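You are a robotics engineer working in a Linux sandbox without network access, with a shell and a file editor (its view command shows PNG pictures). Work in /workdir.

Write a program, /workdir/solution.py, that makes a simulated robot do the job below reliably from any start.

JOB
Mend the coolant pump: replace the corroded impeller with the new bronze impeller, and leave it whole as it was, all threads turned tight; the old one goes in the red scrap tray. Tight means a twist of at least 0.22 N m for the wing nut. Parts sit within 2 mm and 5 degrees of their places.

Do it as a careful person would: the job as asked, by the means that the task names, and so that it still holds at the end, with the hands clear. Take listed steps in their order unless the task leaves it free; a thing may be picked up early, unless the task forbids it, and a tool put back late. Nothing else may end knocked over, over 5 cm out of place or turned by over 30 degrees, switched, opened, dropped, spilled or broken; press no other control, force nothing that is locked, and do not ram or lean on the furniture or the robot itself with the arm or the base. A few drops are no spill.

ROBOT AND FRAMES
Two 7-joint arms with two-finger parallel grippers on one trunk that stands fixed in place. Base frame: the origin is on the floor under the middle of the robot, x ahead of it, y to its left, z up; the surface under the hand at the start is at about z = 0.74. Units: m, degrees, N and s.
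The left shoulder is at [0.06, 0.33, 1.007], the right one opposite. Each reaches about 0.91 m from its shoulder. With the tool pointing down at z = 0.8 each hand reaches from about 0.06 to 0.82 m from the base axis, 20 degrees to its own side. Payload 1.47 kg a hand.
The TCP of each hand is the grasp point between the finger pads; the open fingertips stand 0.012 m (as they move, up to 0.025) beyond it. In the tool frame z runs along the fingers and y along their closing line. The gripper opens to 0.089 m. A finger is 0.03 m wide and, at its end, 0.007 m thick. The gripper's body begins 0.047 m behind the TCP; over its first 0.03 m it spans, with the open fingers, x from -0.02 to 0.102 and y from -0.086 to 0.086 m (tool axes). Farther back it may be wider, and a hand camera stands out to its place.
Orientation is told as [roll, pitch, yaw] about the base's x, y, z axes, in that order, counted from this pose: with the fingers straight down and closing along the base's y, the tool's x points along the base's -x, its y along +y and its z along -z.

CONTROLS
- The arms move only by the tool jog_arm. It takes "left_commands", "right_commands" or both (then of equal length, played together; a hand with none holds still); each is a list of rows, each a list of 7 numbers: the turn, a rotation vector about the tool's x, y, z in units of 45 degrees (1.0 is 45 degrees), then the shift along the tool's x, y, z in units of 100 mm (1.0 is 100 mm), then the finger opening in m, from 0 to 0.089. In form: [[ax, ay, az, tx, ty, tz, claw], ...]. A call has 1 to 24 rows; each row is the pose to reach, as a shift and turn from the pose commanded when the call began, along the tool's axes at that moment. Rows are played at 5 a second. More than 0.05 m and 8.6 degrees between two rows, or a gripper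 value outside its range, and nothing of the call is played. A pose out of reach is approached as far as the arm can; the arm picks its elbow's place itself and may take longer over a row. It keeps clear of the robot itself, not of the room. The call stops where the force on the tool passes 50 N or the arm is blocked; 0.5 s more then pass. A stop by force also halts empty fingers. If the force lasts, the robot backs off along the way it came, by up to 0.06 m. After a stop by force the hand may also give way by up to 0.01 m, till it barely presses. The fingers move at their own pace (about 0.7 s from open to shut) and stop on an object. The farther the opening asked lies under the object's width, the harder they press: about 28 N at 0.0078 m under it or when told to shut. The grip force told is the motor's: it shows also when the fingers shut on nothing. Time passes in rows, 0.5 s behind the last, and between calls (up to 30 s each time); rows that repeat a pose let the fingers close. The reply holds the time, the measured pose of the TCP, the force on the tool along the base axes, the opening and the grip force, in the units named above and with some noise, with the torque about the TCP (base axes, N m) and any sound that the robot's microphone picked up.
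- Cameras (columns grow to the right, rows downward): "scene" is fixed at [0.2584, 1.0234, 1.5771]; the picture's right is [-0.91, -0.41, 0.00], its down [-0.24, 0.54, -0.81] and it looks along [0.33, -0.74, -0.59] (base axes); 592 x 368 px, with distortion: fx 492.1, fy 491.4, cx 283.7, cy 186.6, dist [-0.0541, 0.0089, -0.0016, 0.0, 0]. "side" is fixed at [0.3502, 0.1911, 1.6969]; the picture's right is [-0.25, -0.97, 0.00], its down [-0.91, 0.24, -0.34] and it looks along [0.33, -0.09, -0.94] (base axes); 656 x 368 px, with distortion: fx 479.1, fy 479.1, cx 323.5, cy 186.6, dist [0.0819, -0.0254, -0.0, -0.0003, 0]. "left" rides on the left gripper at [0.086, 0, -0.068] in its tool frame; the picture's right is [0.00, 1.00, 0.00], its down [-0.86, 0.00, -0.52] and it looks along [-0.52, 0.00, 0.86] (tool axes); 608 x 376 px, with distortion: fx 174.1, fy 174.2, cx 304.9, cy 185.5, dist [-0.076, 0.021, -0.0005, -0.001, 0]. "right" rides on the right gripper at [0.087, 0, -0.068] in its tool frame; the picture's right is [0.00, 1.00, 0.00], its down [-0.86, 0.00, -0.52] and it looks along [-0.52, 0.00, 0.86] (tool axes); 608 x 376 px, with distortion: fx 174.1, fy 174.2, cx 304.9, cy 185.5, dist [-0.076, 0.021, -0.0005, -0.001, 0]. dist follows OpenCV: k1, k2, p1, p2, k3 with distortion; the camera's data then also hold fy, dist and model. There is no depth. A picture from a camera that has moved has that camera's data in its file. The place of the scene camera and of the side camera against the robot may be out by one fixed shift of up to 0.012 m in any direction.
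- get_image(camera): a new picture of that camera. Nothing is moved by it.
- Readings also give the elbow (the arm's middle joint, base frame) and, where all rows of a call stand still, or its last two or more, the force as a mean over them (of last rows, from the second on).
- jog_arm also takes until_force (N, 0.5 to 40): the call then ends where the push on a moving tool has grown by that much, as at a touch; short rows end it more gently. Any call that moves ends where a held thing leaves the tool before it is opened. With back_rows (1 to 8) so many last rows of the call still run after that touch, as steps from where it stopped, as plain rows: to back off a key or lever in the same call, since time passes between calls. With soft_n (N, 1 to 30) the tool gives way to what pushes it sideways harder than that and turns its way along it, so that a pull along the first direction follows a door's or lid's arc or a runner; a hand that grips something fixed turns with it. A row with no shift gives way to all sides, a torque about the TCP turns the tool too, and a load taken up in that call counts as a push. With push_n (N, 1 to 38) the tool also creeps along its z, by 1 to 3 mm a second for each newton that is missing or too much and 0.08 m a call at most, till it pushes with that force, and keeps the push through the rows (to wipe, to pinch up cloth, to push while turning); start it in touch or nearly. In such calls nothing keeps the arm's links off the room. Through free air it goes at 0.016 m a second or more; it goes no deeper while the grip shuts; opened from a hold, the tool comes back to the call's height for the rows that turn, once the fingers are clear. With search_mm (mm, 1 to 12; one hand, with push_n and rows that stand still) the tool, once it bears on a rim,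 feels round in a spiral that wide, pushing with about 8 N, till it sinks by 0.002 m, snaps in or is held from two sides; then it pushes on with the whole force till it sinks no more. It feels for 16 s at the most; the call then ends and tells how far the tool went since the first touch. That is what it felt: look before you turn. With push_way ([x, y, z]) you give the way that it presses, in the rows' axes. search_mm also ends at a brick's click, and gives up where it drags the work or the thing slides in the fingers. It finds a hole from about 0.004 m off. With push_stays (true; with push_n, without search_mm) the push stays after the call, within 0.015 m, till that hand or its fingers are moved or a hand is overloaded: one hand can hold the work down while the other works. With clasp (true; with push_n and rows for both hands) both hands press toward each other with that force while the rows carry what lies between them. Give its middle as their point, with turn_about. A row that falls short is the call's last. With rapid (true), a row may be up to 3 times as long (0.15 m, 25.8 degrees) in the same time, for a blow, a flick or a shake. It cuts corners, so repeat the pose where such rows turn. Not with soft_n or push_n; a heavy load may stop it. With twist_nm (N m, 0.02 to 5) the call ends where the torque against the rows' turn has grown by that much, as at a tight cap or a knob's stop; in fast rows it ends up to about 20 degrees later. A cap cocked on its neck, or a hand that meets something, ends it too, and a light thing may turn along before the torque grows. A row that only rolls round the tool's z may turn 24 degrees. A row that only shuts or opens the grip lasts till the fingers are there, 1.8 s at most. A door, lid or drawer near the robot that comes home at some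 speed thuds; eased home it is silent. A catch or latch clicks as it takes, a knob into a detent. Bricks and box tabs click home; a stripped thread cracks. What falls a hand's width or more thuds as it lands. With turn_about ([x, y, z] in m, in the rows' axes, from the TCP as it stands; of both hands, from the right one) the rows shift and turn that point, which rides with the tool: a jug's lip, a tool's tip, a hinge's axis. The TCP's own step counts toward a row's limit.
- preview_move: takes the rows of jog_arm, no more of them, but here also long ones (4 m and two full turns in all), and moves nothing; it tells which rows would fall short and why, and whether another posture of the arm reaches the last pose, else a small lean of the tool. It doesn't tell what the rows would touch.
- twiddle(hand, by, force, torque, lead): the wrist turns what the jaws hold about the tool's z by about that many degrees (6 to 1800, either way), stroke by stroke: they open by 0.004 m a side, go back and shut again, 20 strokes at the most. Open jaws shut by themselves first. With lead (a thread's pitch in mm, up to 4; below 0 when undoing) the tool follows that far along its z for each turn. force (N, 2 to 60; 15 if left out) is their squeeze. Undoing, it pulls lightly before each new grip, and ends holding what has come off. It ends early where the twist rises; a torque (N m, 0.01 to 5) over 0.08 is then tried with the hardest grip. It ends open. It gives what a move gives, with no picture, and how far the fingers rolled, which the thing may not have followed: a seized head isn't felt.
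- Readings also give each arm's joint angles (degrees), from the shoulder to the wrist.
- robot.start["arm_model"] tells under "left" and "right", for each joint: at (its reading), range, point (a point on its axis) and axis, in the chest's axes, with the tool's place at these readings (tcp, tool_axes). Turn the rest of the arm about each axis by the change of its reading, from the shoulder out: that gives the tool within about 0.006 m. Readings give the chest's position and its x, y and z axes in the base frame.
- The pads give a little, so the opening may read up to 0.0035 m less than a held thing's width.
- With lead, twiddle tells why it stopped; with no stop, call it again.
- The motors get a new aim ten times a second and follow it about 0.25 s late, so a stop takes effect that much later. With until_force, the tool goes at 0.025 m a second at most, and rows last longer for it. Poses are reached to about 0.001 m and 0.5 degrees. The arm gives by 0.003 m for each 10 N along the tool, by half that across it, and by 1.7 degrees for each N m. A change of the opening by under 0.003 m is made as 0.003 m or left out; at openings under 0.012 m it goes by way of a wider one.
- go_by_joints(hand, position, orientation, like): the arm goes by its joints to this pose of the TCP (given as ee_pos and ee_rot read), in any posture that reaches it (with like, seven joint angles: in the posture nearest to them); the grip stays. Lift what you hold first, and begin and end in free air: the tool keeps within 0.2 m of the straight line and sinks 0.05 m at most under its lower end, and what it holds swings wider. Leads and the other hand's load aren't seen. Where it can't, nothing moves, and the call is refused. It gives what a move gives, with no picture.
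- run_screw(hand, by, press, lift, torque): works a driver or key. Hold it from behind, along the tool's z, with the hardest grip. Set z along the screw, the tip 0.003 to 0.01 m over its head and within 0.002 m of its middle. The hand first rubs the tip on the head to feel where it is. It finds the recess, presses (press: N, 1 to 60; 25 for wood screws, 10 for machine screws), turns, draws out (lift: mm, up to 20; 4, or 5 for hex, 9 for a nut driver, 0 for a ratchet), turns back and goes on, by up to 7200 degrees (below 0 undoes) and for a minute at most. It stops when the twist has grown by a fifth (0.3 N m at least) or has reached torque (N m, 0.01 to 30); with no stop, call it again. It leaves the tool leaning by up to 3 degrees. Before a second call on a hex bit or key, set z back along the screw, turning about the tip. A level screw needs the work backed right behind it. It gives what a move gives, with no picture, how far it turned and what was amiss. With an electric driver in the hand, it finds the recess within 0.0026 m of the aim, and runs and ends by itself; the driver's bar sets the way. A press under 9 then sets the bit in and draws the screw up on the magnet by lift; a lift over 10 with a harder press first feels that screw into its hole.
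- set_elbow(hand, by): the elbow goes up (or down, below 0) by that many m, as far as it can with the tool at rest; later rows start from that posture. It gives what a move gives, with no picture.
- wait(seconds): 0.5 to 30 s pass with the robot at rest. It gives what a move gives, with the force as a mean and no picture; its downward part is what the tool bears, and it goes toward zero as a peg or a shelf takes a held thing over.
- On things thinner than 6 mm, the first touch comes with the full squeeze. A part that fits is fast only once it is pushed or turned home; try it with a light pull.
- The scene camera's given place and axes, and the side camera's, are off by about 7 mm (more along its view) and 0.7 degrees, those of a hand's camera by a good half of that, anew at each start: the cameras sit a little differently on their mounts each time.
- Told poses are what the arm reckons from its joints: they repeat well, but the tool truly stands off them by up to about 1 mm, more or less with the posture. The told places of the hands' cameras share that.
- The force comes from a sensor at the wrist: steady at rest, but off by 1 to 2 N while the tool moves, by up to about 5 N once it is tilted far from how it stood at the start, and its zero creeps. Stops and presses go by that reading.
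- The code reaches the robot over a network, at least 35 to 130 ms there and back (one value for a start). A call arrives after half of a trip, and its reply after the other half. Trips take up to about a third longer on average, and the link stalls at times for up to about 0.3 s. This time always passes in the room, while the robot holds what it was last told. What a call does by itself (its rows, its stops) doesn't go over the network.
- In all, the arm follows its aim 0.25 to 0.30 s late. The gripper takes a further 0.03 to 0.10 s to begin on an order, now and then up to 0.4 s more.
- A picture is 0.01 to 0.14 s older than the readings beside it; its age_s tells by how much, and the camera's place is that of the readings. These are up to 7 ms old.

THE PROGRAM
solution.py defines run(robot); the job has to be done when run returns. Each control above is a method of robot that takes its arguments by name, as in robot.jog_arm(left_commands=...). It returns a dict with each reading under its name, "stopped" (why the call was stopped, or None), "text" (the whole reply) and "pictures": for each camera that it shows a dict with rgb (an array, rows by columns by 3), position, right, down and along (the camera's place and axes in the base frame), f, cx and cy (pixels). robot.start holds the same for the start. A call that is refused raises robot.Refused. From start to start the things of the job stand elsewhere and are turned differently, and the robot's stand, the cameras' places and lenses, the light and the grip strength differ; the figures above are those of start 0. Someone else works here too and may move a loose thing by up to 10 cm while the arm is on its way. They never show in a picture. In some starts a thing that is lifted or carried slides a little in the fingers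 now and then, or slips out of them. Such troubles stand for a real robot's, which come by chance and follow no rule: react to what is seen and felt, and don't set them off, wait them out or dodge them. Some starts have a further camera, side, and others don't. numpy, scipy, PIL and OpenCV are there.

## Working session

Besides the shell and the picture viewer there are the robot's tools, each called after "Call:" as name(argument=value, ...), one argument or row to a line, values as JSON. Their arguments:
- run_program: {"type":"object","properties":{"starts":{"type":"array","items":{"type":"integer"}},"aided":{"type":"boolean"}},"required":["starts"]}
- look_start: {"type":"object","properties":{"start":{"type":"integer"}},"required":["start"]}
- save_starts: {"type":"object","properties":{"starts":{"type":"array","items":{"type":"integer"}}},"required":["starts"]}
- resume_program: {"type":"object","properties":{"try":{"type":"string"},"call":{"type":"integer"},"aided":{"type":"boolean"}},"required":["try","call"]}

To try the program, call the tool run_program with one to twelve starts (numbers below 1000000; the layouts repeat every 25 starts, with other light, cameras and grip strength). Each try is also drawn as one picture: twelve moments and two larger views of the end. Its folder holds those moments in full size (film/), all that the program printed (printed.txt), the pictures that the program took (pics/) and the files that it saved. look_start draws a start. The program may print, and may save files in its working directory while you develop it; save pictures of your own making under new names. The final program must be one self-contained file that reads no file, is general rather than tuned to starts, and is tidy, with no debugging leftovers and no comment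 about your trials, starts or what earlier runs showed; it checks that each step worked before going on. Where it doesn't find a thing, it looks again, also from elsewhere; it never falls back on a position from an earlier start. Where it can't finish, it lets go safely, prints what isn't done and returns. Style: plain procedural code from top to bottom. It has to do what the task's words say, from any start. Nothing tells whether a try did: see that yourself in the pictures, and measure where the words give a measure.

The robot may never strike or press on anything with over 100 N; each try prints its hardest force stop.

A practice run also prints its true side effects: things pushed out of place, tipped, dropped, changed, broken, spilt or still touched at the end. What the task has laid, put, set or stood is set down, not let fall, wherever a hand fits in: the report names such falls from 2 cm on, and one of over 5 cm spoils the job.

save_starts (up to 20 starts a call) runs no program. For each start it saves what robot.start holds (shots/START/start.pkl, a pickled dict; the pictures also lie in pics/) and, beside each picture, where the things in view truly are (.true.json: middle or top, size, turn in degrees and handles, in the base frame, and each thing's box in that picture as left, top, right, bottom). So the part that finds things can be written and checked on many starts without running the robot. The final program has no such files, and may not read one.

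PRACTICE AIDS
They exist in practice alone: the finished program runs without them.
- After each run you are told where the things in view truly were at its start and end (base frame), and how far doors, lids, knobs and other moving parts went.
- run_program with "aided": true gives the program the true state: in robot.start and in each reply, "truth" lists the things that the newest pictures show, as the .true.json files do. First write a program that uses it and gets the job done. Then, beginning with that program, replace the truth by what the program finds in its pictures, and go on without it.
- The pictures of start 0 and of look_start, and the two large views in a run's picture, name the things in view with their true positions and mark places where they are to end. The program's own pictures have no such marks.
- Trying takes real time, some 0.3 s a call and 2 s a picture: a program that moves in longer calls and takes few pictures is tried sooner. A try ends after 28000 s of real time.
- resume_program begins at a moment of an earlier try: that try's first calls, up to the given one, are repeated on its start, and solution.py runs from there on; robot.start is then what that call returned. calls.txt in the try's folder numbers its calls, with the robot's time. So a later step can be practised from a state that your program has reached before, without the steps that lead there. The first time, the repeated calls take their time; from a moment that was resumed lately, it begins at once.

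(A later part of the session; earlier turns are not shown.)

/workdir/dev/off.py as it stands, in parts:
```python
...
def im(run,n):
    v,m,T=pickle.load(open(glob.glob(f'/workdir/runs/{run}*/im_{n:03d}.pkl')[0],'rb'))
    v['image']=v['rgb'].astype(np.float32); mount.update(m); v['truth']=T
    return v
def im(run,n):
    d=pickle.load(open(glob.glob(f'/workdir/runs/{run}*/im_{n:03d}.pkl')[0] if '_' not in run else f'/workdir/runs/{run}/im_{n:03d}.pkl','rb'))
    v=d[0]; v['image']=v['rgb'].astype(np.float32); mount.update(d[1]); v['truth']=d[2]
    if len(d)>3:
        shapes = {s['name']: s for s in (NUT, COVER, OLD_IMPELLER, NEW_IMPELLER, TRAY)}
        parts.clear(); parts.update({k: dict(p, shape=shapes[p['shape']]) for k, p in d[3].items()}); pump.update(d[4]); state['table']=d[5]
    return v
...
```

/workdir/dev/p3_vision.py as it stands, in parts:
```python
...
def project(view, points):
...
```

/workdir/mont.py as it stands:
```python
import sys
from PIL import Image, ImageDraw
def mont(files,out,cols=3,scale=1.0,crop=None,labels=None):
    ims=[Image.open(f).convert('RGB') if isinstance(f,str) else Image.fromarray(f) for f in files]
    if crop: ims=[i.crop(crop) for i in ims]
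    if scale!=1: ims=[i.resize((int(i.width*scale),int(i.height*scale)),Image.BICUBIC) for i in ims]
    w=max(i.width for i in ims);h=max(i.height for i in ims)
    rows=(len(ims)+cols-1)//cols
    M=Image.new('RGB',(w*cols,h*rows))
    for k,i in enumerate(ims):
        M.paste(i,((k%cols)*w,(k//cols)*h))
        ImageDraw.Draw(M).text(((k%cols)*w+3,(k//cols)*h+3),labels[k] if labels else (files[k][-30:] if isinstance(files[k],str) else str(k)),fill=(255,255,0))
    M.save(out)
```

```bash
cd /workdir/runs; for s in 0 1; do echo == $s; grep -E "TOPPLED|STANDING|STOOD|TROUBLE|FOUND|RECOVER|fingers 0.000|lower|released|plan" 025_start$s/log.txt | cut -c1-210 | sed 's/np.float64//g' | head -60; done
```

```text
== 0
  27.5 #15   lower True sank 8.0 r [660.0 130.7 847.8|7.4 6.6 -8.8] F [-0.3, -0.5, 1.0] T [0.01, 0.03, 0.02] o 0.0301 0.7
  51.6 #29   lower True sank 13.2 l [661.5 131.2 844.4|11.9 0.2 0.0] F [-0.1, 0.0, 0.7] T [0.05, 0.01, 0.0] o 0.0301 0.1
 138.2 #51   plan wing nut [628.2 187.7 819.9|2365.9 0.0 -0.5] ('left', '[628.2 187.7 821.9|25.9 0.0 -0.5]', '[512.0 208.0 742.4|15.9 0.0 0.0]') cpu 0.0
 146.6 #57   fingers 0.000 l [628.2 187.6 822.2|26.1 0.0 -0.5] F [-0.8, 0.9, 0.4] T [-0.01, -0.03, -0.01] o 0.0161 28.3
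 158.5 #66   lower True sank 9.9 l [512.0 207.8 742.8|15.9 -0.1 0.1] F [-0.2, 0.1, 0.3] T [0.0, -0.05, -0.01] o 0.0161 27.6
 160.6 #68   released wing nut [512.0 207.8 740.5|2355.7 -0.1 0.1] [([0.511, 0.207, 0.75], -160.0, 0)]
 160.6 #68   plan wing nut [512.0 207.8 740.5|2355.7 -0.1 0.1] ('left', '[512.0 207.8 742.5|14.9 -0.1 0.1]', '[512.0 208.0 742.4|14.9 0.0 0.0]') cpu 0.1
 169.7 #77   fingers 0.000 l [512.0 207.6 742.5|20.1 -0.2 0.2] F [-0.2, -0.2, 0.4] T [0.04, -0.03, -0.01] o 0.0161 28.1
 179.8 #84 TOPPLED
 189.9 #94   FOUND wing nut [565.6 214.4 739.9|2293.4 -0.1 0.1] True [([0.565, 0.214, 0.75], -47.0, 0)]
 189.9 #94   plan wing nut [565.6 214.4 739.9|2293.4 -0.1 0.1] ('left', '[565.6 214.4 741.9|133.4 -0.1 0.1]', '[512.0 208.0 742.4|23.4 0.0 0.0]') cpu 0.0
 224.1 #101   fingers 0.000 l [566.1 217.4 743.1|133.5 0.4 0.1] F [-1.6, 4.3, 2.9] T [0.08, 0.02, 0.06] o 0.0161 27.8
 233.7 #108 TOPPLED
 243.0 #118   FOUND wing nut [577.5 134.5 740.1|2053.5 -0.1 -0.1] True [([0.578, 0.138, 0.748], 163.0, 90)]
 243.0 #118 STANDING [577.5 134.5 740.1|2053.5 -0.1 -0.1] [1] [([0.578, 0.138, 0.748], 163.0, 90)]
 243.0 #118   plan wing nut [577.5 134.5 740.1|2053.5 -0.1 -0.1] ('right', '[577.5 134.5 747.2|1.9 0.7 -24.1]', '[512.0 208.0 747.5|11.9 5.0 -23.5]') cpu 0.6
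 288.7 #128   fingers 0.000 r [576.7 135.4 750.7|2.0 0.6 -24.4] F [-1.1, 0.1, 3.1] T [-0.01, -0.02, 0.0] o 0.0105 28.1
 303.5 #135   lower True sank 26.0 r [460.3 104.7 759.4|-132.6 45.8 -42.1] F [0.2, 1.2, -0.3] T [0.05, -0.07, -0.07] o 0.0105 27.8
 306.0 #137   released wing nut [467.0 112.0 759.2|1919.0 63.4 -58.8] [([0.479, 0.122, 0.747], 70.0, 120)]
 316.7 #148   FOUND wing nut [474.3 124.0 742.0|1960.2 0.5 0.5] True [([0.479, 0.122, 0.747], 70.0, 120)]
 316.7 #148 RECOVER NoneType: None [('bronze impeller', [0.712, 0.372, 0.754], 0), ('pump cover', [0.672, 0.13, 0.824], 0), ('wing nut', [0.726, 0.13, 0.822], 0), ('wing nut', [0.479, 0.122, 0.747], 120), ('win
 325.5 #150 STANDING [474.3 124.0 742.0|1960.2 0.5 0.5] [3] [([0.479, 0.122, 0.747], 70.0, 120)]
 325.5 #150   plan wing nut [474.3 124.0 742.0|1960.2 0.5 0.5] ('left', '[474.3 124.0 743.5|160.2 -0.2 -1.4]', '[512.0 208.0 741.9|20.2 -0.7 1.9]') cpu 0.2
 342.1 #159   fingers 0.000 l [475.5 124.5 741.0|159.6 0.0 -1.4] F [-0.4, 0.0, 0.4] T [0.0, -0.05, -0.02] o 0.0387 27.9
 355.4 #166   lower True sank 29.9 l [487.8 24.9 755.5|144.2 -35.9 -50.5] F [0.0, 0.1, 1.0] T [0.09, 0.16, -0.04] o 0.0387 27.3
 357.2 #168   released wing nut [488.4 24.5 755.3|1943.8 -35.6 -49.0] [([0.479, 0.028, 0.75], 75.0, 0)]
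 367.6 #179   FOUND wing nut [479.2 28.3 740.2|1874.8 0.0 0.5] True [([0.479, 0.028, 0.75], 75.0, 0)]
 367.6 #179 STOOD [([0.479, 0.028, 0.75], 75.0, 0)]
 367.6 #179   plan wing nut [479.2 28.3 740.2|1874.8 0.0 0.5] ('left', '[479.2 28.3 742.2|254.8 0.0 0.5]', '[512.0 208.0 742.4|14.8 0.0 0.0]') cpu 0.1
 380.4 #186   fingers 0.000 l [479.3 28.4 742.1|254.3 -0.0 0.3] F [-0.4, 0.1, 0.5] T [-0.01, -0.06, -0.02] o 0.0161 28.2
 388.4 #193 TOPPLED
 397.7 #203   FOUND wing nut [518.5 213.5 740.2|1764.6 0.3 -1.4] True [([0.515, 0.215, 0.748], 55.0, 90)]
 397.7 #203 STANDING [518.5 213.5 740.2|1764.6 0.3 -1.4] [1] [([0.515, 0.215, 0.748], 55.0, 90)]
 397.7 #203   plan wing nut [518.5 213.5 740.2|1764.6 0.3 -1.4] ('right', '[518.4 213.5 747.3|-35.6 -13.7 -20.9]', '[512.0 208.0 747.5|14.6 6.0 -23.2]') cpu 0.1
 419.2 #212   fingers 0.000 r [517.5 215.4 750.7|-35.9 -13.5 -21.1] F [-0.5, 1.0, 2.8] T [-0.05, -0.11, 0.02] o 0.0139 28.1
 425.1 #216 RECOVER NoneType: None [('bronze impeller', [0.712, 0.372, 0.754], 0), ('pump cover', [0.672, 0.13, 0.824], 0), ('wing nut', [0.726, 0.13, 0.822], 0), ('wing nut', [0.524, 0.115, 0.748], 123), ('win
 462.0 #241   FOUND wing nut [522.6 117.6 740.5|1567.7 -0.0 -0.1] True [([0.526, 0.113, 0.747], 37.0, 120)]
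 462.0 #241 STANDING [522.6 117.6 740.5|1567.7 -0.0 -0.1] [3] [([0.526, 0.113, 0.747], 37.0, 120)]
 462.0 #241   plan wing nut [522.6 117.6 740.5|1567.7 -0.0 -0.1] ('left', '[522.6 117.6 745.1|127.7 -11.1 -8.6]', '[512.0 208.0 745.0|297.7 12.4 6.5]') cpu 0.2
 482.9 #250   fingers 0.000 l [524.9 116.4 752.7|126.9 -11.5 -9.0] F [-3.2, 0.6, 12.5] T [0.01, 0.0, -0.02] o 0.0124 28.1
 484.5 #252 RECOVER NoneType: None [('bronze impeller', [0.712, 0.372, 0.754], 0), ('pump cover', [0.672, 0.13, 0.824], 0), ('wing nut', [0.726, 0.13, 0.822], 0), ('wing nut', [0.529, 0.111, 0.747], 120), ('win
 498.6 #266   FOUND wing nut [527.2 118.6 741.7|1561.8 31.6 1.4] True [([0.529, 0.111, 0.747], 36.0, 120)]
 498.6 #266 STANDING [527.2 118.6 741.7|1561.8 31.6 1.4] [1] [([0.529, 0.111, 0.747], 36.0, 120)]
 498.6 #266   plan wing nut [527.2 118.6 741.7|1561.8 31.6 1.4] ('left', '[527.4 114.9 747.8|73.5 54.7 -5.5]', '[512.0 208.0 747.5|15.7 6.5 -23.1]') cpu 0.1
 532.6 #272 RECOVER NoneType: None [('bronze impeller', [0.712, 0.372, 0.754], 0), ('pump cover', [0.672, 0.13, 0.824], 0), ('wing nut', [0.726, 0.13, 0.822], 0), ('wing nut', [0.529, 0.111, 0.747], 120), ('win
 535.7 #274 STANDING [527.9 119.0 742.6|1561.7 31.7 1.3] [1] [([0.529, 0.111, 0.747], 36.0, 120)]
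 535.7 #274   plan wing nut [527.9 119.0 742.6|1561.7 31.7 1.3] ('left', '[528.0 115.2 748.7|62.4 53.2 -10.0]', '[512.0 208.0 747.5|15.7 6.5 -23.1]') cpu 0.2
 542.6 #281 RECOVER NoneType: None [('bronze impeller', [0.712, 0.372, 0.754], 0), ('pump cover', [0.672, 0.13, 0.824], 0), ('wing nut', [0.726, 0.13, 0.822], 0), ('wing nut', [0.529, 0.111, 0.747], 120), ('win
 546.3 #283 STANDING [527.8 118.6 742.6|1562.0 31.7 1.3] [1] [([0.529, 0.111, 0.747], 36.0, 120)]
 546.3 #283   plan wing nut [527.8 118.6 742.6|1562.0 31.7 1.3] ('left', '[527.9 114.9 748.6|73.6 54.8 -5.6]', '[512.0 208.0 747.5|15.7 6.5 -23.1]') cpu 0.2
 553.0 #290 RECOVER NoneType: None [('bronze impeller', [0.712, 0.372, 0.754], 0), ('pump cover', [0.672, 0.13, 0.824], 0), ('wing nut', [0.726, 0.13, 0.822], 0), ('wing nut', [0.529, 0.111, 0.747], 120), ('win
 555.9 #292 STANDING [527.9 118.3 742.6|1561.4 31.8 1.4] [1] [([0.529, 0.111, 0.747], 36.0, 120)]
 555.9 #292   plan wing nut [527.9 118.3 742.6|1561.4 31.8 1.4] ('left', '[528.1 114.5 748.7|73.5 54.9 -5.6]', '[512.0 208.0 747.5|15.7 6.5 -23.1]') cpu 0.2
 563.3 #299 RECOVER NoneType: None [('bronze impeller', [0.712, 0.372, 0.754], 0), ('pump cover', [0.672, 0.13, 0.824], 0), ('wing nut', [0.726, 0.13, 0.822], 0), ('wing nut', [0.529, 0.111, 0.747], 120), ('win
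 566.2 #301 STANDING [527.7 117.9 742.7|1561.3 31.8 1.4] [1] [([0.529, 0.111, 0.747], 36.0, 120)]
 566.2 #301   plan wing nut [527.7 117.9 742.7|1561.3 31.8 1.4] ('left', '[527.9 114.1 748.7|73.5 54.9 -5.5]', '[512.0 208.0 747.5|15.6 6.5 -23.1]') cpu 0.2
 573.0 #308 RECOVER NoneType: None [('bronze impeller', [0.712, 0.372, 0.754], 0), ('pump cover', [0.672, 0.13, 0.824], 0), ('wing nut', [0.726, 0.13, 0.822], 0), ('wing nut', [0.529, 0.111, 0.747], 120), ('win
 575.9 #310 STANDING [527.6 118.0 742.8|1561.9 31.9 1.4] [1] [([0.529, 0.111, 0.747], 36.0, 120)]
 575.9 #310   plan wing nut [527.6 118.0 742.8|1561.9 31.9 1.4] ('left', '[527.8 114.2 748.8|73.5 55.0 -5.5]', '[512.0 208.0 747.5|15.6 6.5 -23.1]') cpu 0.2
 583.2 #317 RECOVER NoneType: None [('bronze impeller', [0.712, 0.372, 0.754], 0), ('pump cover', [0.672, 0.13, 0.824], 0), ('wing nut', [0.726, 0.13, 0.822], 0), ('wing nut', [0.529, 0.111, 0.747], 120), ('win
== 1
  25.9 #15   lower True sank 9.8 r [659.6 130.5 847.5|7.8 6.6 -8.9] F [-0.3, -0.6, 0.6] T [0.03, 0.03, 0.01] o 0.03 0.1
  51.9 #29   lower True sank 19.3 l [660.8 130.8 843.5|11.5 0.0 -0.1] F [-0.2, -0.1, 0.5] T [0.02, -0.02, 0.01] o 0.03 0.1
 138.0 #51   plan wing nut [627.9 188.9 819.0|2366.0 0.3 0.1] ('left', '[627.9 188.9 821.0|26.0 0.3 0.1]', '[504.0 192.0 741.5|16.0 0.0 0.0]') cpu 0.0
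 146.3 #57   fingers 0.000 l [627.7 188.9 821.5|26.1 0.3 0.1] F [0.0, -0.1, 0.1] T [0.01, 0.0, 0.01] o 0.016 28.0
 158.1 #66   lower True sank 9.6 l [504.1 191.9 742.4|16.2 0.1 -0.1] F [-0.2, -0.2, -0.1] T [0.03, -0.03, 0.0] o 0.016 27.8
 160.2 #68   released wing nut [504.3 191.9 739.9|2356.1 0.2 -0.1] [([0.504, 0.191, 0.75], -163.0, 0)]
 160.2 #68   plan wing nut [504.3 191.9 739.9|2356.1 0.2 -0.1] ('left', '[504.3 191.9 741.9|16.1 0.2 -0.1]', '[504.0 192.0 741.5|16.1 0.0 0.0]') cpu 0.0
 168.7 #77   fingers 0.000 l [504.7 192.6 741.8|18.1 0.3 -0.2] F [0.2, -0.1, -0.2] T [0.01, 0.03, 0.0] o 0.016 27.9
 177.6 #84 TOPPLED
 187.6 #94   FOUND wing nut [588.3 223.5 739.3|2263.0 0.0 -0.1] True [([0.589, 0.218, 0.748], -168.0, 90)]
 187.6 #94 STANDING [588.3 223.5 739.3|2263.0 0.0 -0.1] [2] [([0.589, 0.218, 0.748], -168.0, 90)]
 187.6 #94   plan wing nut [588.3 223.5 739.3|2263.0 0.0 -0.1] ('left', '[588.3 223.5 746.9|103.0 -25.3 -5.9]', '[504.0 192.0 747.1|93.0 -26.0 -1.4]') cpu 0.6
 206.3 #102   fingers 0.000 l [590.5 226.0 748.8|103.5 -25.3 -6.2] F [1.3, 1.8, 5.2] T [0.3, 0.26, 0.02] o 0.0204 28.0
 207.4 #103 RECOVER NoneType: None [('bronze impeller', [0.637, 0.302, 0.754], 0), ('pump cover', [0.672, 0.13, 0.824], 0), ('wing nut', [0.726, 0.13, 0.822], 0), ('wing nut', [0.592, 0.219, 0.749], 84), ('wing
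 220.8 #117   FOUND wing nut [592.2 224.6 738.8|2243.0 0.9 -0.2] True [([0.591, 0.218, 0.748], 172.0, 90)]
 220.8 #117 STANDING [592.2 224.6 738.8|2243.0 0.9 -0.2] [2] [([0.591, 0.218, 0.748], 172.0, 90)]
 220.8 #117   plan wing nut [592.2 224.6 738.8|2243.0 0.9 -0.2] ('left', '[592.1 224.5 745.9|298.7 -20.2 -11.8]', '[504.0 192.0 746.6|18.8 7.7 -22.7]') cpu 0.5
 253.2 #124   fingers 0.000 l [594.2 226.1 749.4|296.8 -19.9 -12.1] F [1.5, 0.7, 5.8] T [0.17, 0.25, -0.03] o 0.0145 27.7
 267.8 #131   lower True sank 26.8 l [572.5 424.0 757.7|190.4 11.4 -61.1] F [0.1, 4.0, 3.4] T [-0.34, 0.35, -0.54] o 0.0101 27.9
 269.9 #133   released wing nut [582.2 425.8 756.4|2135.8 18.1 -83.4] [([0.598, 0.43, 0.748], -6.0, 90)]
 280.0 #144   FOUND wing nut [597.8 428.4 739.7|2064.2 0.7 -0.5] True [([0.598, 0.43, 0.748], -6.0, 90)]
 280.0 #144 RECOVER NoneType: None [('bronze impeller', [0.637, 0.302, 0.754], 0), ('pump cover', [0.672, 0.13, 0.824], 0), ('wing nut', [0.726, 0.13, 0.822], 0), ('wing nut', [0.598, 0.43, 0.748], 90), ('wing 
 287.2 #146 STANDING [597.8 428.4 739.7|2064.2 0.7 -0.5] [2] [([0.598, 0.43, 0.748], -6.0, 90)]
 287.2 #146   plan wing nut [597.8 428.4 739.7|2064.2 0.7 -0.5] ('left', '[597.7 428.3 746.8|264.1 -23.2 1.9]', '[504.0 192.0 746.6|14.2 5.9 -23.3]') cpu 0.0
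 294.7 #153   fingers 0.000 l [599.9 429.8 750.9|265.9 -22.9 1.4] F [1.6, 0.3, 7.3] T [0.29, 0.09, -0.06] o 0.0176 28.3
 309.5 #160   lower True sank 29.8 l [572.5 424.1 754.8|190.4 11.3 -61.0] F [-0.5, 4.2, 3.2] T [-0.36, 0.34, -0.56] o 0.0176 27.9
 311.6 #162   released wing nut [583.6 426.2 751.7|1990.5 15.9 -83.4] [([0.561, 0.407, 0.747], -4.0, 120)]
 322.5 #173   FOUND wing nut [562.5 412.8 740.7|1885.3 -2.9 -0.6] True [([0.561, 0.407, 0.747], -4.0, 120)]
 322.5 #173 RECOVER NoneType: None [('bronze impeller', [0.637, 0.302, 0.754], 0), ('pump cover', [0.672, 0.13, 0.824], 0), ('wing nut', [0.726, 0.13, 0.822], 0), ('wing nut', [0.561, 0.407, 0.747], 120), ('win
 330.1 #175 STANDING [562.5 412.8 740.7|1885.3 -2.9 -0.6] [3] [([0.561, 0.407, 0.747], -4.0, 120)]
 330.1 #175   plan wing nut [562.5 412.8 740.7|1885.3 -2.9 -0.6] ('left', '[562.5 413.2 747.8|85.5 21.0 -2.5]', '[504.0 192.0 746.6|15.3 6.3 -23.1]') cpu 0.0
 339.2 #182   fingers 0.000 l [563.2 415.2 747.3|86.4 21.1 -2.3] F [-1.2, 1.4, -0.7] T [-0.11, -0.16, -0.07] o 0.0389 27.9
 353.5 #189   lower True sank 30.1 l [573.1 423.8 754.4|190.5 11.4 -60.7] F [-0.3, 4.0, 3.3] T [-0.38, 0.33, -0.56] o 0.0389 28.1
 355.2 #191   released wing nut [580.0 425.1 753.7|1989.6 13.9 -81.8] [([0.551, 0.411, 0.747], 133.0, 120)]
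 365.2 #202   FOUND wing nut [554.7 415.6 740.5|1842.8 -3.1 3.7] True [([0.551, 0.411, 0.747], 133.0, 120)]
 365.2 #202 RECOVER NoneType: None [('bronze impeller', [0.637, 0.302, 0.754], 0), ('pump cover', [0.672, 0.13, 0.824], 0), ('wing nut', [0.726, 0.13, 0.822], 0), ('wing nut', [0.551, 0.411, 0.747], 120), ('win
 372.6 #204 STANDING [554.7 415.6 740.5|1842.8 -3.1 3.7] [3] [([0.551, 0.411, 0.747], 133.0, 120)]
 372.6 #204   plan wing nut [554.7 415.6 740.5|1842.8 -3.1 3.7] ('left', '[555.1 416.0 747.6|42.8 13.2 -13.9]', '[504.0 192.0 746.6|12.8 5.3 -23.4]') cpu 0.0
 382.8 #211   fingers 0.000 l [555.1 415.8 750.7|43.0 13.4 -14.1] F [-2.9, 0.9, 8.1] T [-0.15, 0.02, -0.05] o 0.0147 27.9
 388.8 #215 RECOVER NoneType: None [('bronze impeller', [0.637, 0.302, 0.754], 0), ('pump cover', [0.672, 0.13, 0.824], 0), ('wing nut', [0.726, 0.13, 0.822], 0), ('wing nut', [0.75, 0.466, 0.748], 89), ('wing 
 427.0 #241   FOUND wing nut [752.2 469.9 739.1|2070.8 0.0 -0.1] True [([0.752, 0.472, 0.747], -179.0, 120)]
 427.0 #241 STANDING [752.2 469.9 739.1|2070.8 0.0 -0.1] [3] [([0.752, 0.472, 0.747], -179.0, 120)]
 427.0 #241   plan wing nut [752.2 469.9 739.1|2070.8 0.0 -0.1] ('left', '[752.2 469.9 742.2|271.4 -8.0 -0.2]', '[504.0 192.0 742.6|21.4 2.9 -7.4]') cpu 0.1
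 437.2 #248   fingers 0.000 l [752.8 469.2 743.0|272.0 -7.9 -0.2] F [0.8, -1.0, 2.0] T [0.16, 0.16, -0.02] o 0.0389 27.5
 453.1 #255   lower True sank 31.3 l [572.2 424.5 753.3|190.4 11.2 -61.0] F [-0.4, 3.8, 3.1] T [-0.29, 0.3, -0.5] o 0.0389 28.1
 454.9 #257   released wing nut [575.6 425.1 752.0|1989.9 12.5 -68.8] [([0.564, 0.422, 0.75], 95.0, 0)]
 465.5 #268   FOUND wing nut [563.9 424.5 739.4|2074.9 0.0 0.5] True [([0.564, 0.422, 0.75], 95.0, 0)]
 465.5 #268 STOOD [([0.564, 0.422, 0.75], 95.0, 0)]
 465.5 #268   plan wing nut [563.9 424.5 739.4|2074.9 0.0 0.5] ('left', '[564.0 424.5 741.4|94.9 0.0 0.5]', '[504.0 192.0 741.5|14.9 0.0 0.0]') cpu 0.0
 479.9 #275   fingers 0.000 l [563.9 424.2 740.8|94.9 0.2 0.5] F [0.3, -0.3, -0.4] T [0.06, 0.06, 0.0] o 0.016 28.0
 489.6 #282 TOPPLED
 498.9 #292   FOUND wing nut [547.0 83.5 739.2|1887.1 -0.0 -0.1] True [([0.546, 0.077, 0.748], 177.0, 90)]
 498.9 #292 STANDING [547.0 83.5 739.2|1887.1 -0.0 -0.1] [2] [([0.546, 0.077, 0.748], 177.0, 90)]
 498.9 #292   plan wing nut [547.0 83.5 739.2|1887.1 -0.0 -0.1] ('left', '[547.0 83.5 746.3|3.2 1.3 -24.0]', '[504.0 192.0 746.6|13.2 5.5 -23.4]') cpu 0.1
 539.1 #300   fingers 0.000 l [547.3 82.7 747.1|2.8 1.2 -24.1] F [0.6, 1.4, 0.7] T [-0.19, 0.15, -0.09] o 0.0191 28.2
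 555.3 #307   lower True sank 27.4 l [572.3 423.7 757.1|190.3 11.3 -61.2] F [-0.1, 4.1, 2.9] T [-0.32, 0.29, -0.52] o 0.0191 28.3
 557.5 #309   released wing nut [579.3 425.0 757.5|2074.1 15.5 -84.8] [([0.601, 0.418, 0.748], -24.0, 90)]
 568.3 #320   FOUND wing nut [599.1 416.6 739.3|2046.4 -2.0 1.1] True [([0.601, 0.418, 0.748], -24.0, 90)]
 568.3 #320 RECOVER NoneType: None [('bronze impeller', [0.637, 0.302, 0.754], 0), ('pump cover', [0.672, 0.13, 0.824], 0), ('wing nut', [0.726, 0.13, 0.822], 0), ('wing nut', [0.601, 0.418, 0.748], 90), ('wing
 575.6 #322 STANDING [599.1 416.6 739.3|2046.4 -2.0 1.1] [2] [([0.601, 0.418, 0.748], -24.0, 90)]
```

```bash
cd /workdir/runs; for s in 2 3; do echo == $s; grep -E "TOPPLED|STANDING|STOOD|TROUBLE|FOUND|fingers 0.000|lower|released|located" 025_start$s/log.txt | cut -c1-170 | sed 's/np.float64//g' | sed -n '6,45p'; done
```

```text
== 2
 162.6 #75   located wing nut True [467.9 71.9 738.7|2347.6 0.0 0.1] [([0.469, 0.072, 0.75], -172.0, 0)]
 166.9 #78   fingers 0.000 r [467.8 72.2 740.7|6.7 -0.1 0.1] F [0.5, 0.3, -0.2] T [-0.06, 0.08, 0.0] o 0.016 27.9
 175.6 #85 TOPPLED
 184.2 #95   FOUND wing nut [477.8 119.9 738.4|2396.0 -0.0 0.1] True [([0.479, 0.12, 0.75], 56.0, 0)]
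 199.5 #99   located wing nut True [478.1 120.0 738.5|2395.1 0.1 -0.1] [([0.479, 0.12, 0.75], 56.0, 0)]
 203.8 #102   fingers 0.000 r [477.9 120.1 741.1|-124.8 -0.1 0.1] F [0.1, 0.5, 0.3] T [-0.1, 0.01, 0.0] o 0.016 28.5
 211.1 #109 TOPPLED
 220.0 #119   FOUND wing nut [523.4 128.8 738.2|2475.6 0.1 -0.1] True [([0.522, 0.132, 0.748], 46.0, 90)]
 220.0 #119 STANDING [523.4 128.8 738.2|2475.6 0.1 -0.1] [1] [([0.522, 0.132, 0.748], 46.0, 90)]
 252.6 #123   located wing nut True [523.8 128.4 738.4|2474.7 -0.0 -0.0] [([0.522, 0.132, 0.748], 46.0, 90)]
 256.7 #126   fingers 0.000 r [523.9 130.0 749.1|-46.3 -16.7 -17.4] F [-0.5, 1.3, 4.2] T [-0.07, 0.04, -0.05] o 0.0128 27.7
 270.4 #133   lower True sank 29.3 r [435.8 88.5 754.3|-132.1 46.3 -41.4] F [1.0, 0.3, 0.8] T [0.03, 0.02, 0.06] o 0.0124 27.6
 272.3 #135   released wing nut [442.9 96.3 752.5|2389.5 65.1 -56.5] [([0.443, 0.086, 0.75], -59.0, 0)]
 282.1 #147   FOUND wing nut [442.6 85.9 738.5|2461.0 0.4 0.6] True [([0.443, 0.086, 0.75], -59.0, 0)]
 282.1 #147 STOOD [([0.443, 0.086, 0.75], -59.0, 0)]
 290.1 #151   located wing nut True [443.1 85.4 738.6|2461.5 0.1 0.1] [([0.443, 0.086, 0.75], -59.0, 0)]
 294.5 #154   fingers 0.000 r [443.2 85.0 740.3|-58.4 0.3 0.7] F [0.2, 0.5, 0.6] T [-0.09, 0.03, 0.01] o 0.016 27.9
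 302.9 #160 TOPPLED
 330.9 #176   located wing nut False [538.4 169.3 738.6|2537.2 -0.0 0.0] [([0.534, 0.165, 0.75], 62.0, 180)]
 330.9 #176   FOUND wing nut [538.4 169.3 738.6|2537.2 -0.0 0.0] True [([0.534, 0.165, 0.75], 62.0, 180)]
 364.0 #194   located wing nut False [855.4 -386.1 738.6|2368.5 -0.0 -0.1] [([0.676, -0.02, 0.822], -90.0, 0)]
 364.0 #194 STANDING [855.4 -386.1 738.6|2368.5 -0.0 -0.1] [3] [([0.534, 0.165, 0.75], 62.0, 180)]
 420.8 #218   located wing nut False [769.2 -2.5 738.6|2297.0 0.0 -0.0] [([0.676, -0.02, 0.822], -90.0, 0)]
 467.0 #236   located wing nut False [868.8 -408.9 738.6|2245.3 -0.0 -0.0] [([0.676, -0.02, 0.822], -90.0, 0)]
 525.9 #260 TROUBLE the wing nut is nowhere to be seen [([0.534, 0.165, 0.75], 62.0, 180)]
== 3
 163.5 #74   located wing nut True [495.7 -103.1 739.5|2332.2 -0.0 0.1] [([0.495, -0.103, 0.75], 172.0, 0)]
 168.1 #77   fingers 0.000 r [495.8 -103.0 741.5|-7.6 -0.1 0.1] F [0.3, -0.1, 0.1] T [0.02, 0.04, 0.0] o 0.016 27.0
 176.2 #83 TOPPLED
 210.9 #102   located wing nut False [562.1 -70.7 738.4|2484.5 -0.1 -0.0] [([0.558, -0.068, 0.748], -126.0, 90)]
 210.9 #102   FOUND wing nut [562.1 -70.7 738.4|2484.5 -0.1 -0.0] True [([0.558, -0.068, 0.748], -126.0, 90)]
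 210.9 #102 STANDING [562.1 -70.7 738.4|2484.5 -0.1 -0.0] [2] [([0.558, -0.068, 0.748], -126.0, 90)]
 218.1 #106   located wing nut False [576.0 -61.2 739.3|2435.9 -0.0 0.0] [([0.558, -0.068, 0.748], -126.0, 90)]
 227.3 #115   located wing nut False [561.1 -70.3 739.6|2484.8 -0.1 0.1] [([0.558, -0.068, 0.748], -126.0, 90)]
 232.0 #119   located wing nut False [576.2 -61.4 739.3|2435.6 -0.0 0.0] [([0.558, -0.068, 0.748], -126.0, 90)]
 241.1 #128   located wing nut False [561.2 -70.1 739.7|2484.8 -0.1 0.1] [([0.558, -0.068, 0.748], -126.0, 90)]
 245.9 #132   located wing nut False [576.0 -60.9 739.3|2435.2 -0.0 0.0] [([0.558, -0.068, 0.748], -126.0, 90)]
 250.8 #137   located wing nut False [576.2 -58.6 739.3|2443.7 -0.0 0.0] [([0.558, -0.068, 0.748], -126.0, 90)]
 254.3 #139 STANDING [576.2 -58.6 739.3|2443.7 -0.0 0.0] [1] [([0.558, -0.068, 0.748], -126.0, 90)]
 262.1 #147   located wing nut False [561.3 -70.3 739.7|2484.7 -0.2 0.1] [([0.558, -0.068, 0.748], -126.0, 90)]
 266.7 #151   located wing nut False [576.0 -60.9 739.4|2435.2 -0.0 0.0] [([0.558, -0.068, 0.748], -126.0, 90)]
 275.8 #160   located wing nut False [561.4 -70.2 739.6|2485.0 -0.1 0.1] [([0.558, -0.068, 0.748], -126.0, 90)]
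 280.3 #164   located wing nut False [575.7 -61.1 739.4|2435.2 -0.0 -0.0] [([0.558, -0.068, 0.748], -126.0, 90)]
 289.3 #173   located wing nut False [561.2 -70.2 739.5|2484.9 -0.1 0.1] [([0.558, -0.068, 0.748], -126.0, 90)]
 297.9 #181   located wing nut False [561.0 -70.2 739.7|2484.8 -0.1 0.1] [([0.558, -0.068, 0.748], -126.0, 90)]
 297.9 #181 STANDING [561.0 -70.2 739.7|2484.8 -0.1 0.1] [2] [([0.558, -0.068, 0.748], -126.0, 90)]
 302.5 #185   located wing nut False [576.2 -61.2 739.3|2435.3 -0.0 0.0] [([0.558, -0.068, 0.748], -126.0, 90)]
 311.4 #194   located wing nut False [561.1 -70.2 739.6|2485.0 -0.1 0.1] [([0.558, -0.068, 0.748], -126.0, 90)]
 316.0 #198   located wing nut False [576.3 -61.1 739.2|2435.1 -0.0 0.0] [([0.558, -0.068, 0.748], -126.0, 90)]
 321.2 #203   located wing nut False [576.0 -58.7 739.4|2443.3 0.0 0.0] [([0.558, -0.068, 0.748], -126.0, 90)]
 330.3 #212   located wing nut False [561.3 -70.1 739.8|2485.3 -0.1 0.1] [([0.558, -0.068, 0.748], -126.0, 90)]
 335.0 #216   located wing nut False [576.3 -60.9 739.3|2434.9 -0.0 0.0] [([0.558, -0.068, 0.748], -126.0, 90)]
 338.2 #218 STANDING [576.3 -60.9 739.3|2434.9 -0.0 0.0] [1] [([0.558, -0.068, 0.748], -126.0, 90)]
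 345.7 #226   located wing nut False [561.2 -70.0 739.5|2485.2 -0.1 0.1] [([0.558, -0.068, 0.748], -126.0, 90)]
 350.2 #230   located wing nut False [576.2 -61.0 739.3|2434.9 -0.0 0.0] [([0.558, -0.068, 0.748], -126.0, 90)]
 359.2 #239   located wing nut False [561.0 -70.3 739.6|2484.9 -0.1 0.1] [([0.558, -0.068, 0.748], -126.0, 90)]
 363.7 #243   located wing nut False [576.1 -61.2 739.2|2435.6 -0.0 0.1] [([0.558, -0.068, 0.748], -126.0, 90)]
 374.4 #252   located wing nut False [561.4 -70.2 739.4|2484.9 -0.1 0.1] [([0.558, -0.068, 0.748], -126.0, 90)]
 378.8 #256   located wing nut False [576.0 -61.3 739.2|2435.4 -0.0 0.1] [([0.558, -0.068, 0.748], -126.0, 90)]
 382.1 #258 STANDING [576.0 -61.3 739.2|2435.4 -0.0 0.1] [1] [([0.558, -0.068, 0.748], -126.0, 90)]
 390.0 #266   located wing nut False [561.2 -70.2 739.7|2485.0 -0.2 0.1] [([0.558, -0.068, 0.748], -126.0, 90)]
 394.7 #270   located wing nut False [575.9 -61.0 739.2|2435.1 -0.0 0.1] [([0.558, -0.068, 0.748], -126.0, 90)]
 403.6 #279   located wing nut False [560.9 -70.2 739.8|2484.9 -0.2 0.1] [([0.558, -0.068, 0.748], -126.0, 90)]
 408.4 #283   located wing nut False [576.1 -61.0 739.2|2435.2 -0.0 0.1] [([0.558, -0.068, 0.748], -126.0, 90)]
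 417.5 #292   located wing nut False [561.4 -70.1 739.3|2485.1 -0.1 0.1] [([0.558, -0.068, 0.748], -126.0, 90)]
 422.1 #296   located wing nut False [576.3 -61.0 739.2|2435.4 -0.0 0.1] [([0.558, -0.068, 0.748], -126.0, 90)]
```

```bash
cd /workdir/dev; cat > /tmp/v.py <<'E'
import sys; sys.path.insert(0,'/workdir/dev')
from off import *
import subprocess,re
log=open('/workdir/runs/025_start2/log.txt').read().split('\n')
for l in log:
    if re.match(r'\s*(30[0-9]|31[0-9]|32[0-9]|33[0-9]|34[0-9])\.',l) and 'look' in l: print(l)
log=open('/workdir/runs/025_start3/log.txt').read().split('\n')
for l in log:
    if re.match(r'\s*(17[6-9]|18[0-9]|19[0-9]|2[012][0-9])\.',l) and ('look' in l or ('fit' in l and float(l.split('q ')[1][:4])>0.55)): print(l[:150])
E
python3 /tmp/v.py
```

```text
 307.9 #164    look 23 right
 310.5 #167    look 24 right
 313.1 #170    look 25 right
 325.2 #172    look 26 right
 330.9 #176    look 27 right
 339.0 #180    look 28 right
 343.8 #184    look 29 right
 349.6 #187    look 30 right
 180.1 #87    look 11 right
 182.9 #90    look 12 right
 185.7 #93    look 13 right
 199.6 #95    look 14 right
 205.1 #99    look 15 right
 210.9 #102    look 16 right
 210.9 #102      fit wing nut [562.1 -70.7 738.4|2484.5 -0.1 -0.0] d [ 1.1 -0.7 -1. ] q 0.95 
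 210.9 #102      fit wing nut [563.0 -70.9 739.0|2486.2 -0.0 0.0] d [ 1.  -0.9 -0.3] q 0.60 
 218.1 #106    look 17 right
 218.1 #106      fit wing nut [576.0 -61.2 739.3|2435.9 -0.0 0.0] d [-0.1 -0.5 -0.1] q 0.73 
 223.6 #111    look 18 right
 223.6 #111      fit wing nut [576.5 -58.9 739.3|2443.6 -0.0 -0.0] d [-0.5  0.3 -0.1] q 0.60 
 227.3 #115    look 19 right
 227.3 #115      fit wing nut [561.1 -70.3 739.6|2484.8 -0.1 0.1] d [ 1.2 -0.1  0.2] q 0.88 
```

```bash
cd /workdir/dev; cat > /tmp/v.py <<'E'
import sys; sys.path.insert(0,'/workdir/dev')
from off import *
ims=[]
def crop(v,p,r=36,s=5):
    u=project(v,np.array(p)).astype(int); x0,y0=max(u[0]-r,0),max(u[1]-r,0)
    return cv2.resize(v['rgb'][y0:y0+2*r,x0:x0+2*r],None,fx=s,fy=s,interpolation=cv2.INTER_CUBIC)
for n in (23,24,25,27): ims.append(crop(im('025_start2',n),[0.533,0.165,0.748],28,6))
for n in (11,12,13,17): ims.append(crop(im('025_start3',n),[0.558,-0.068,0.748],28,6))
mont(ims,'/workdir/v/a.png',4)
E
python3 /tmp/v.py
```

```text
(no output)
```

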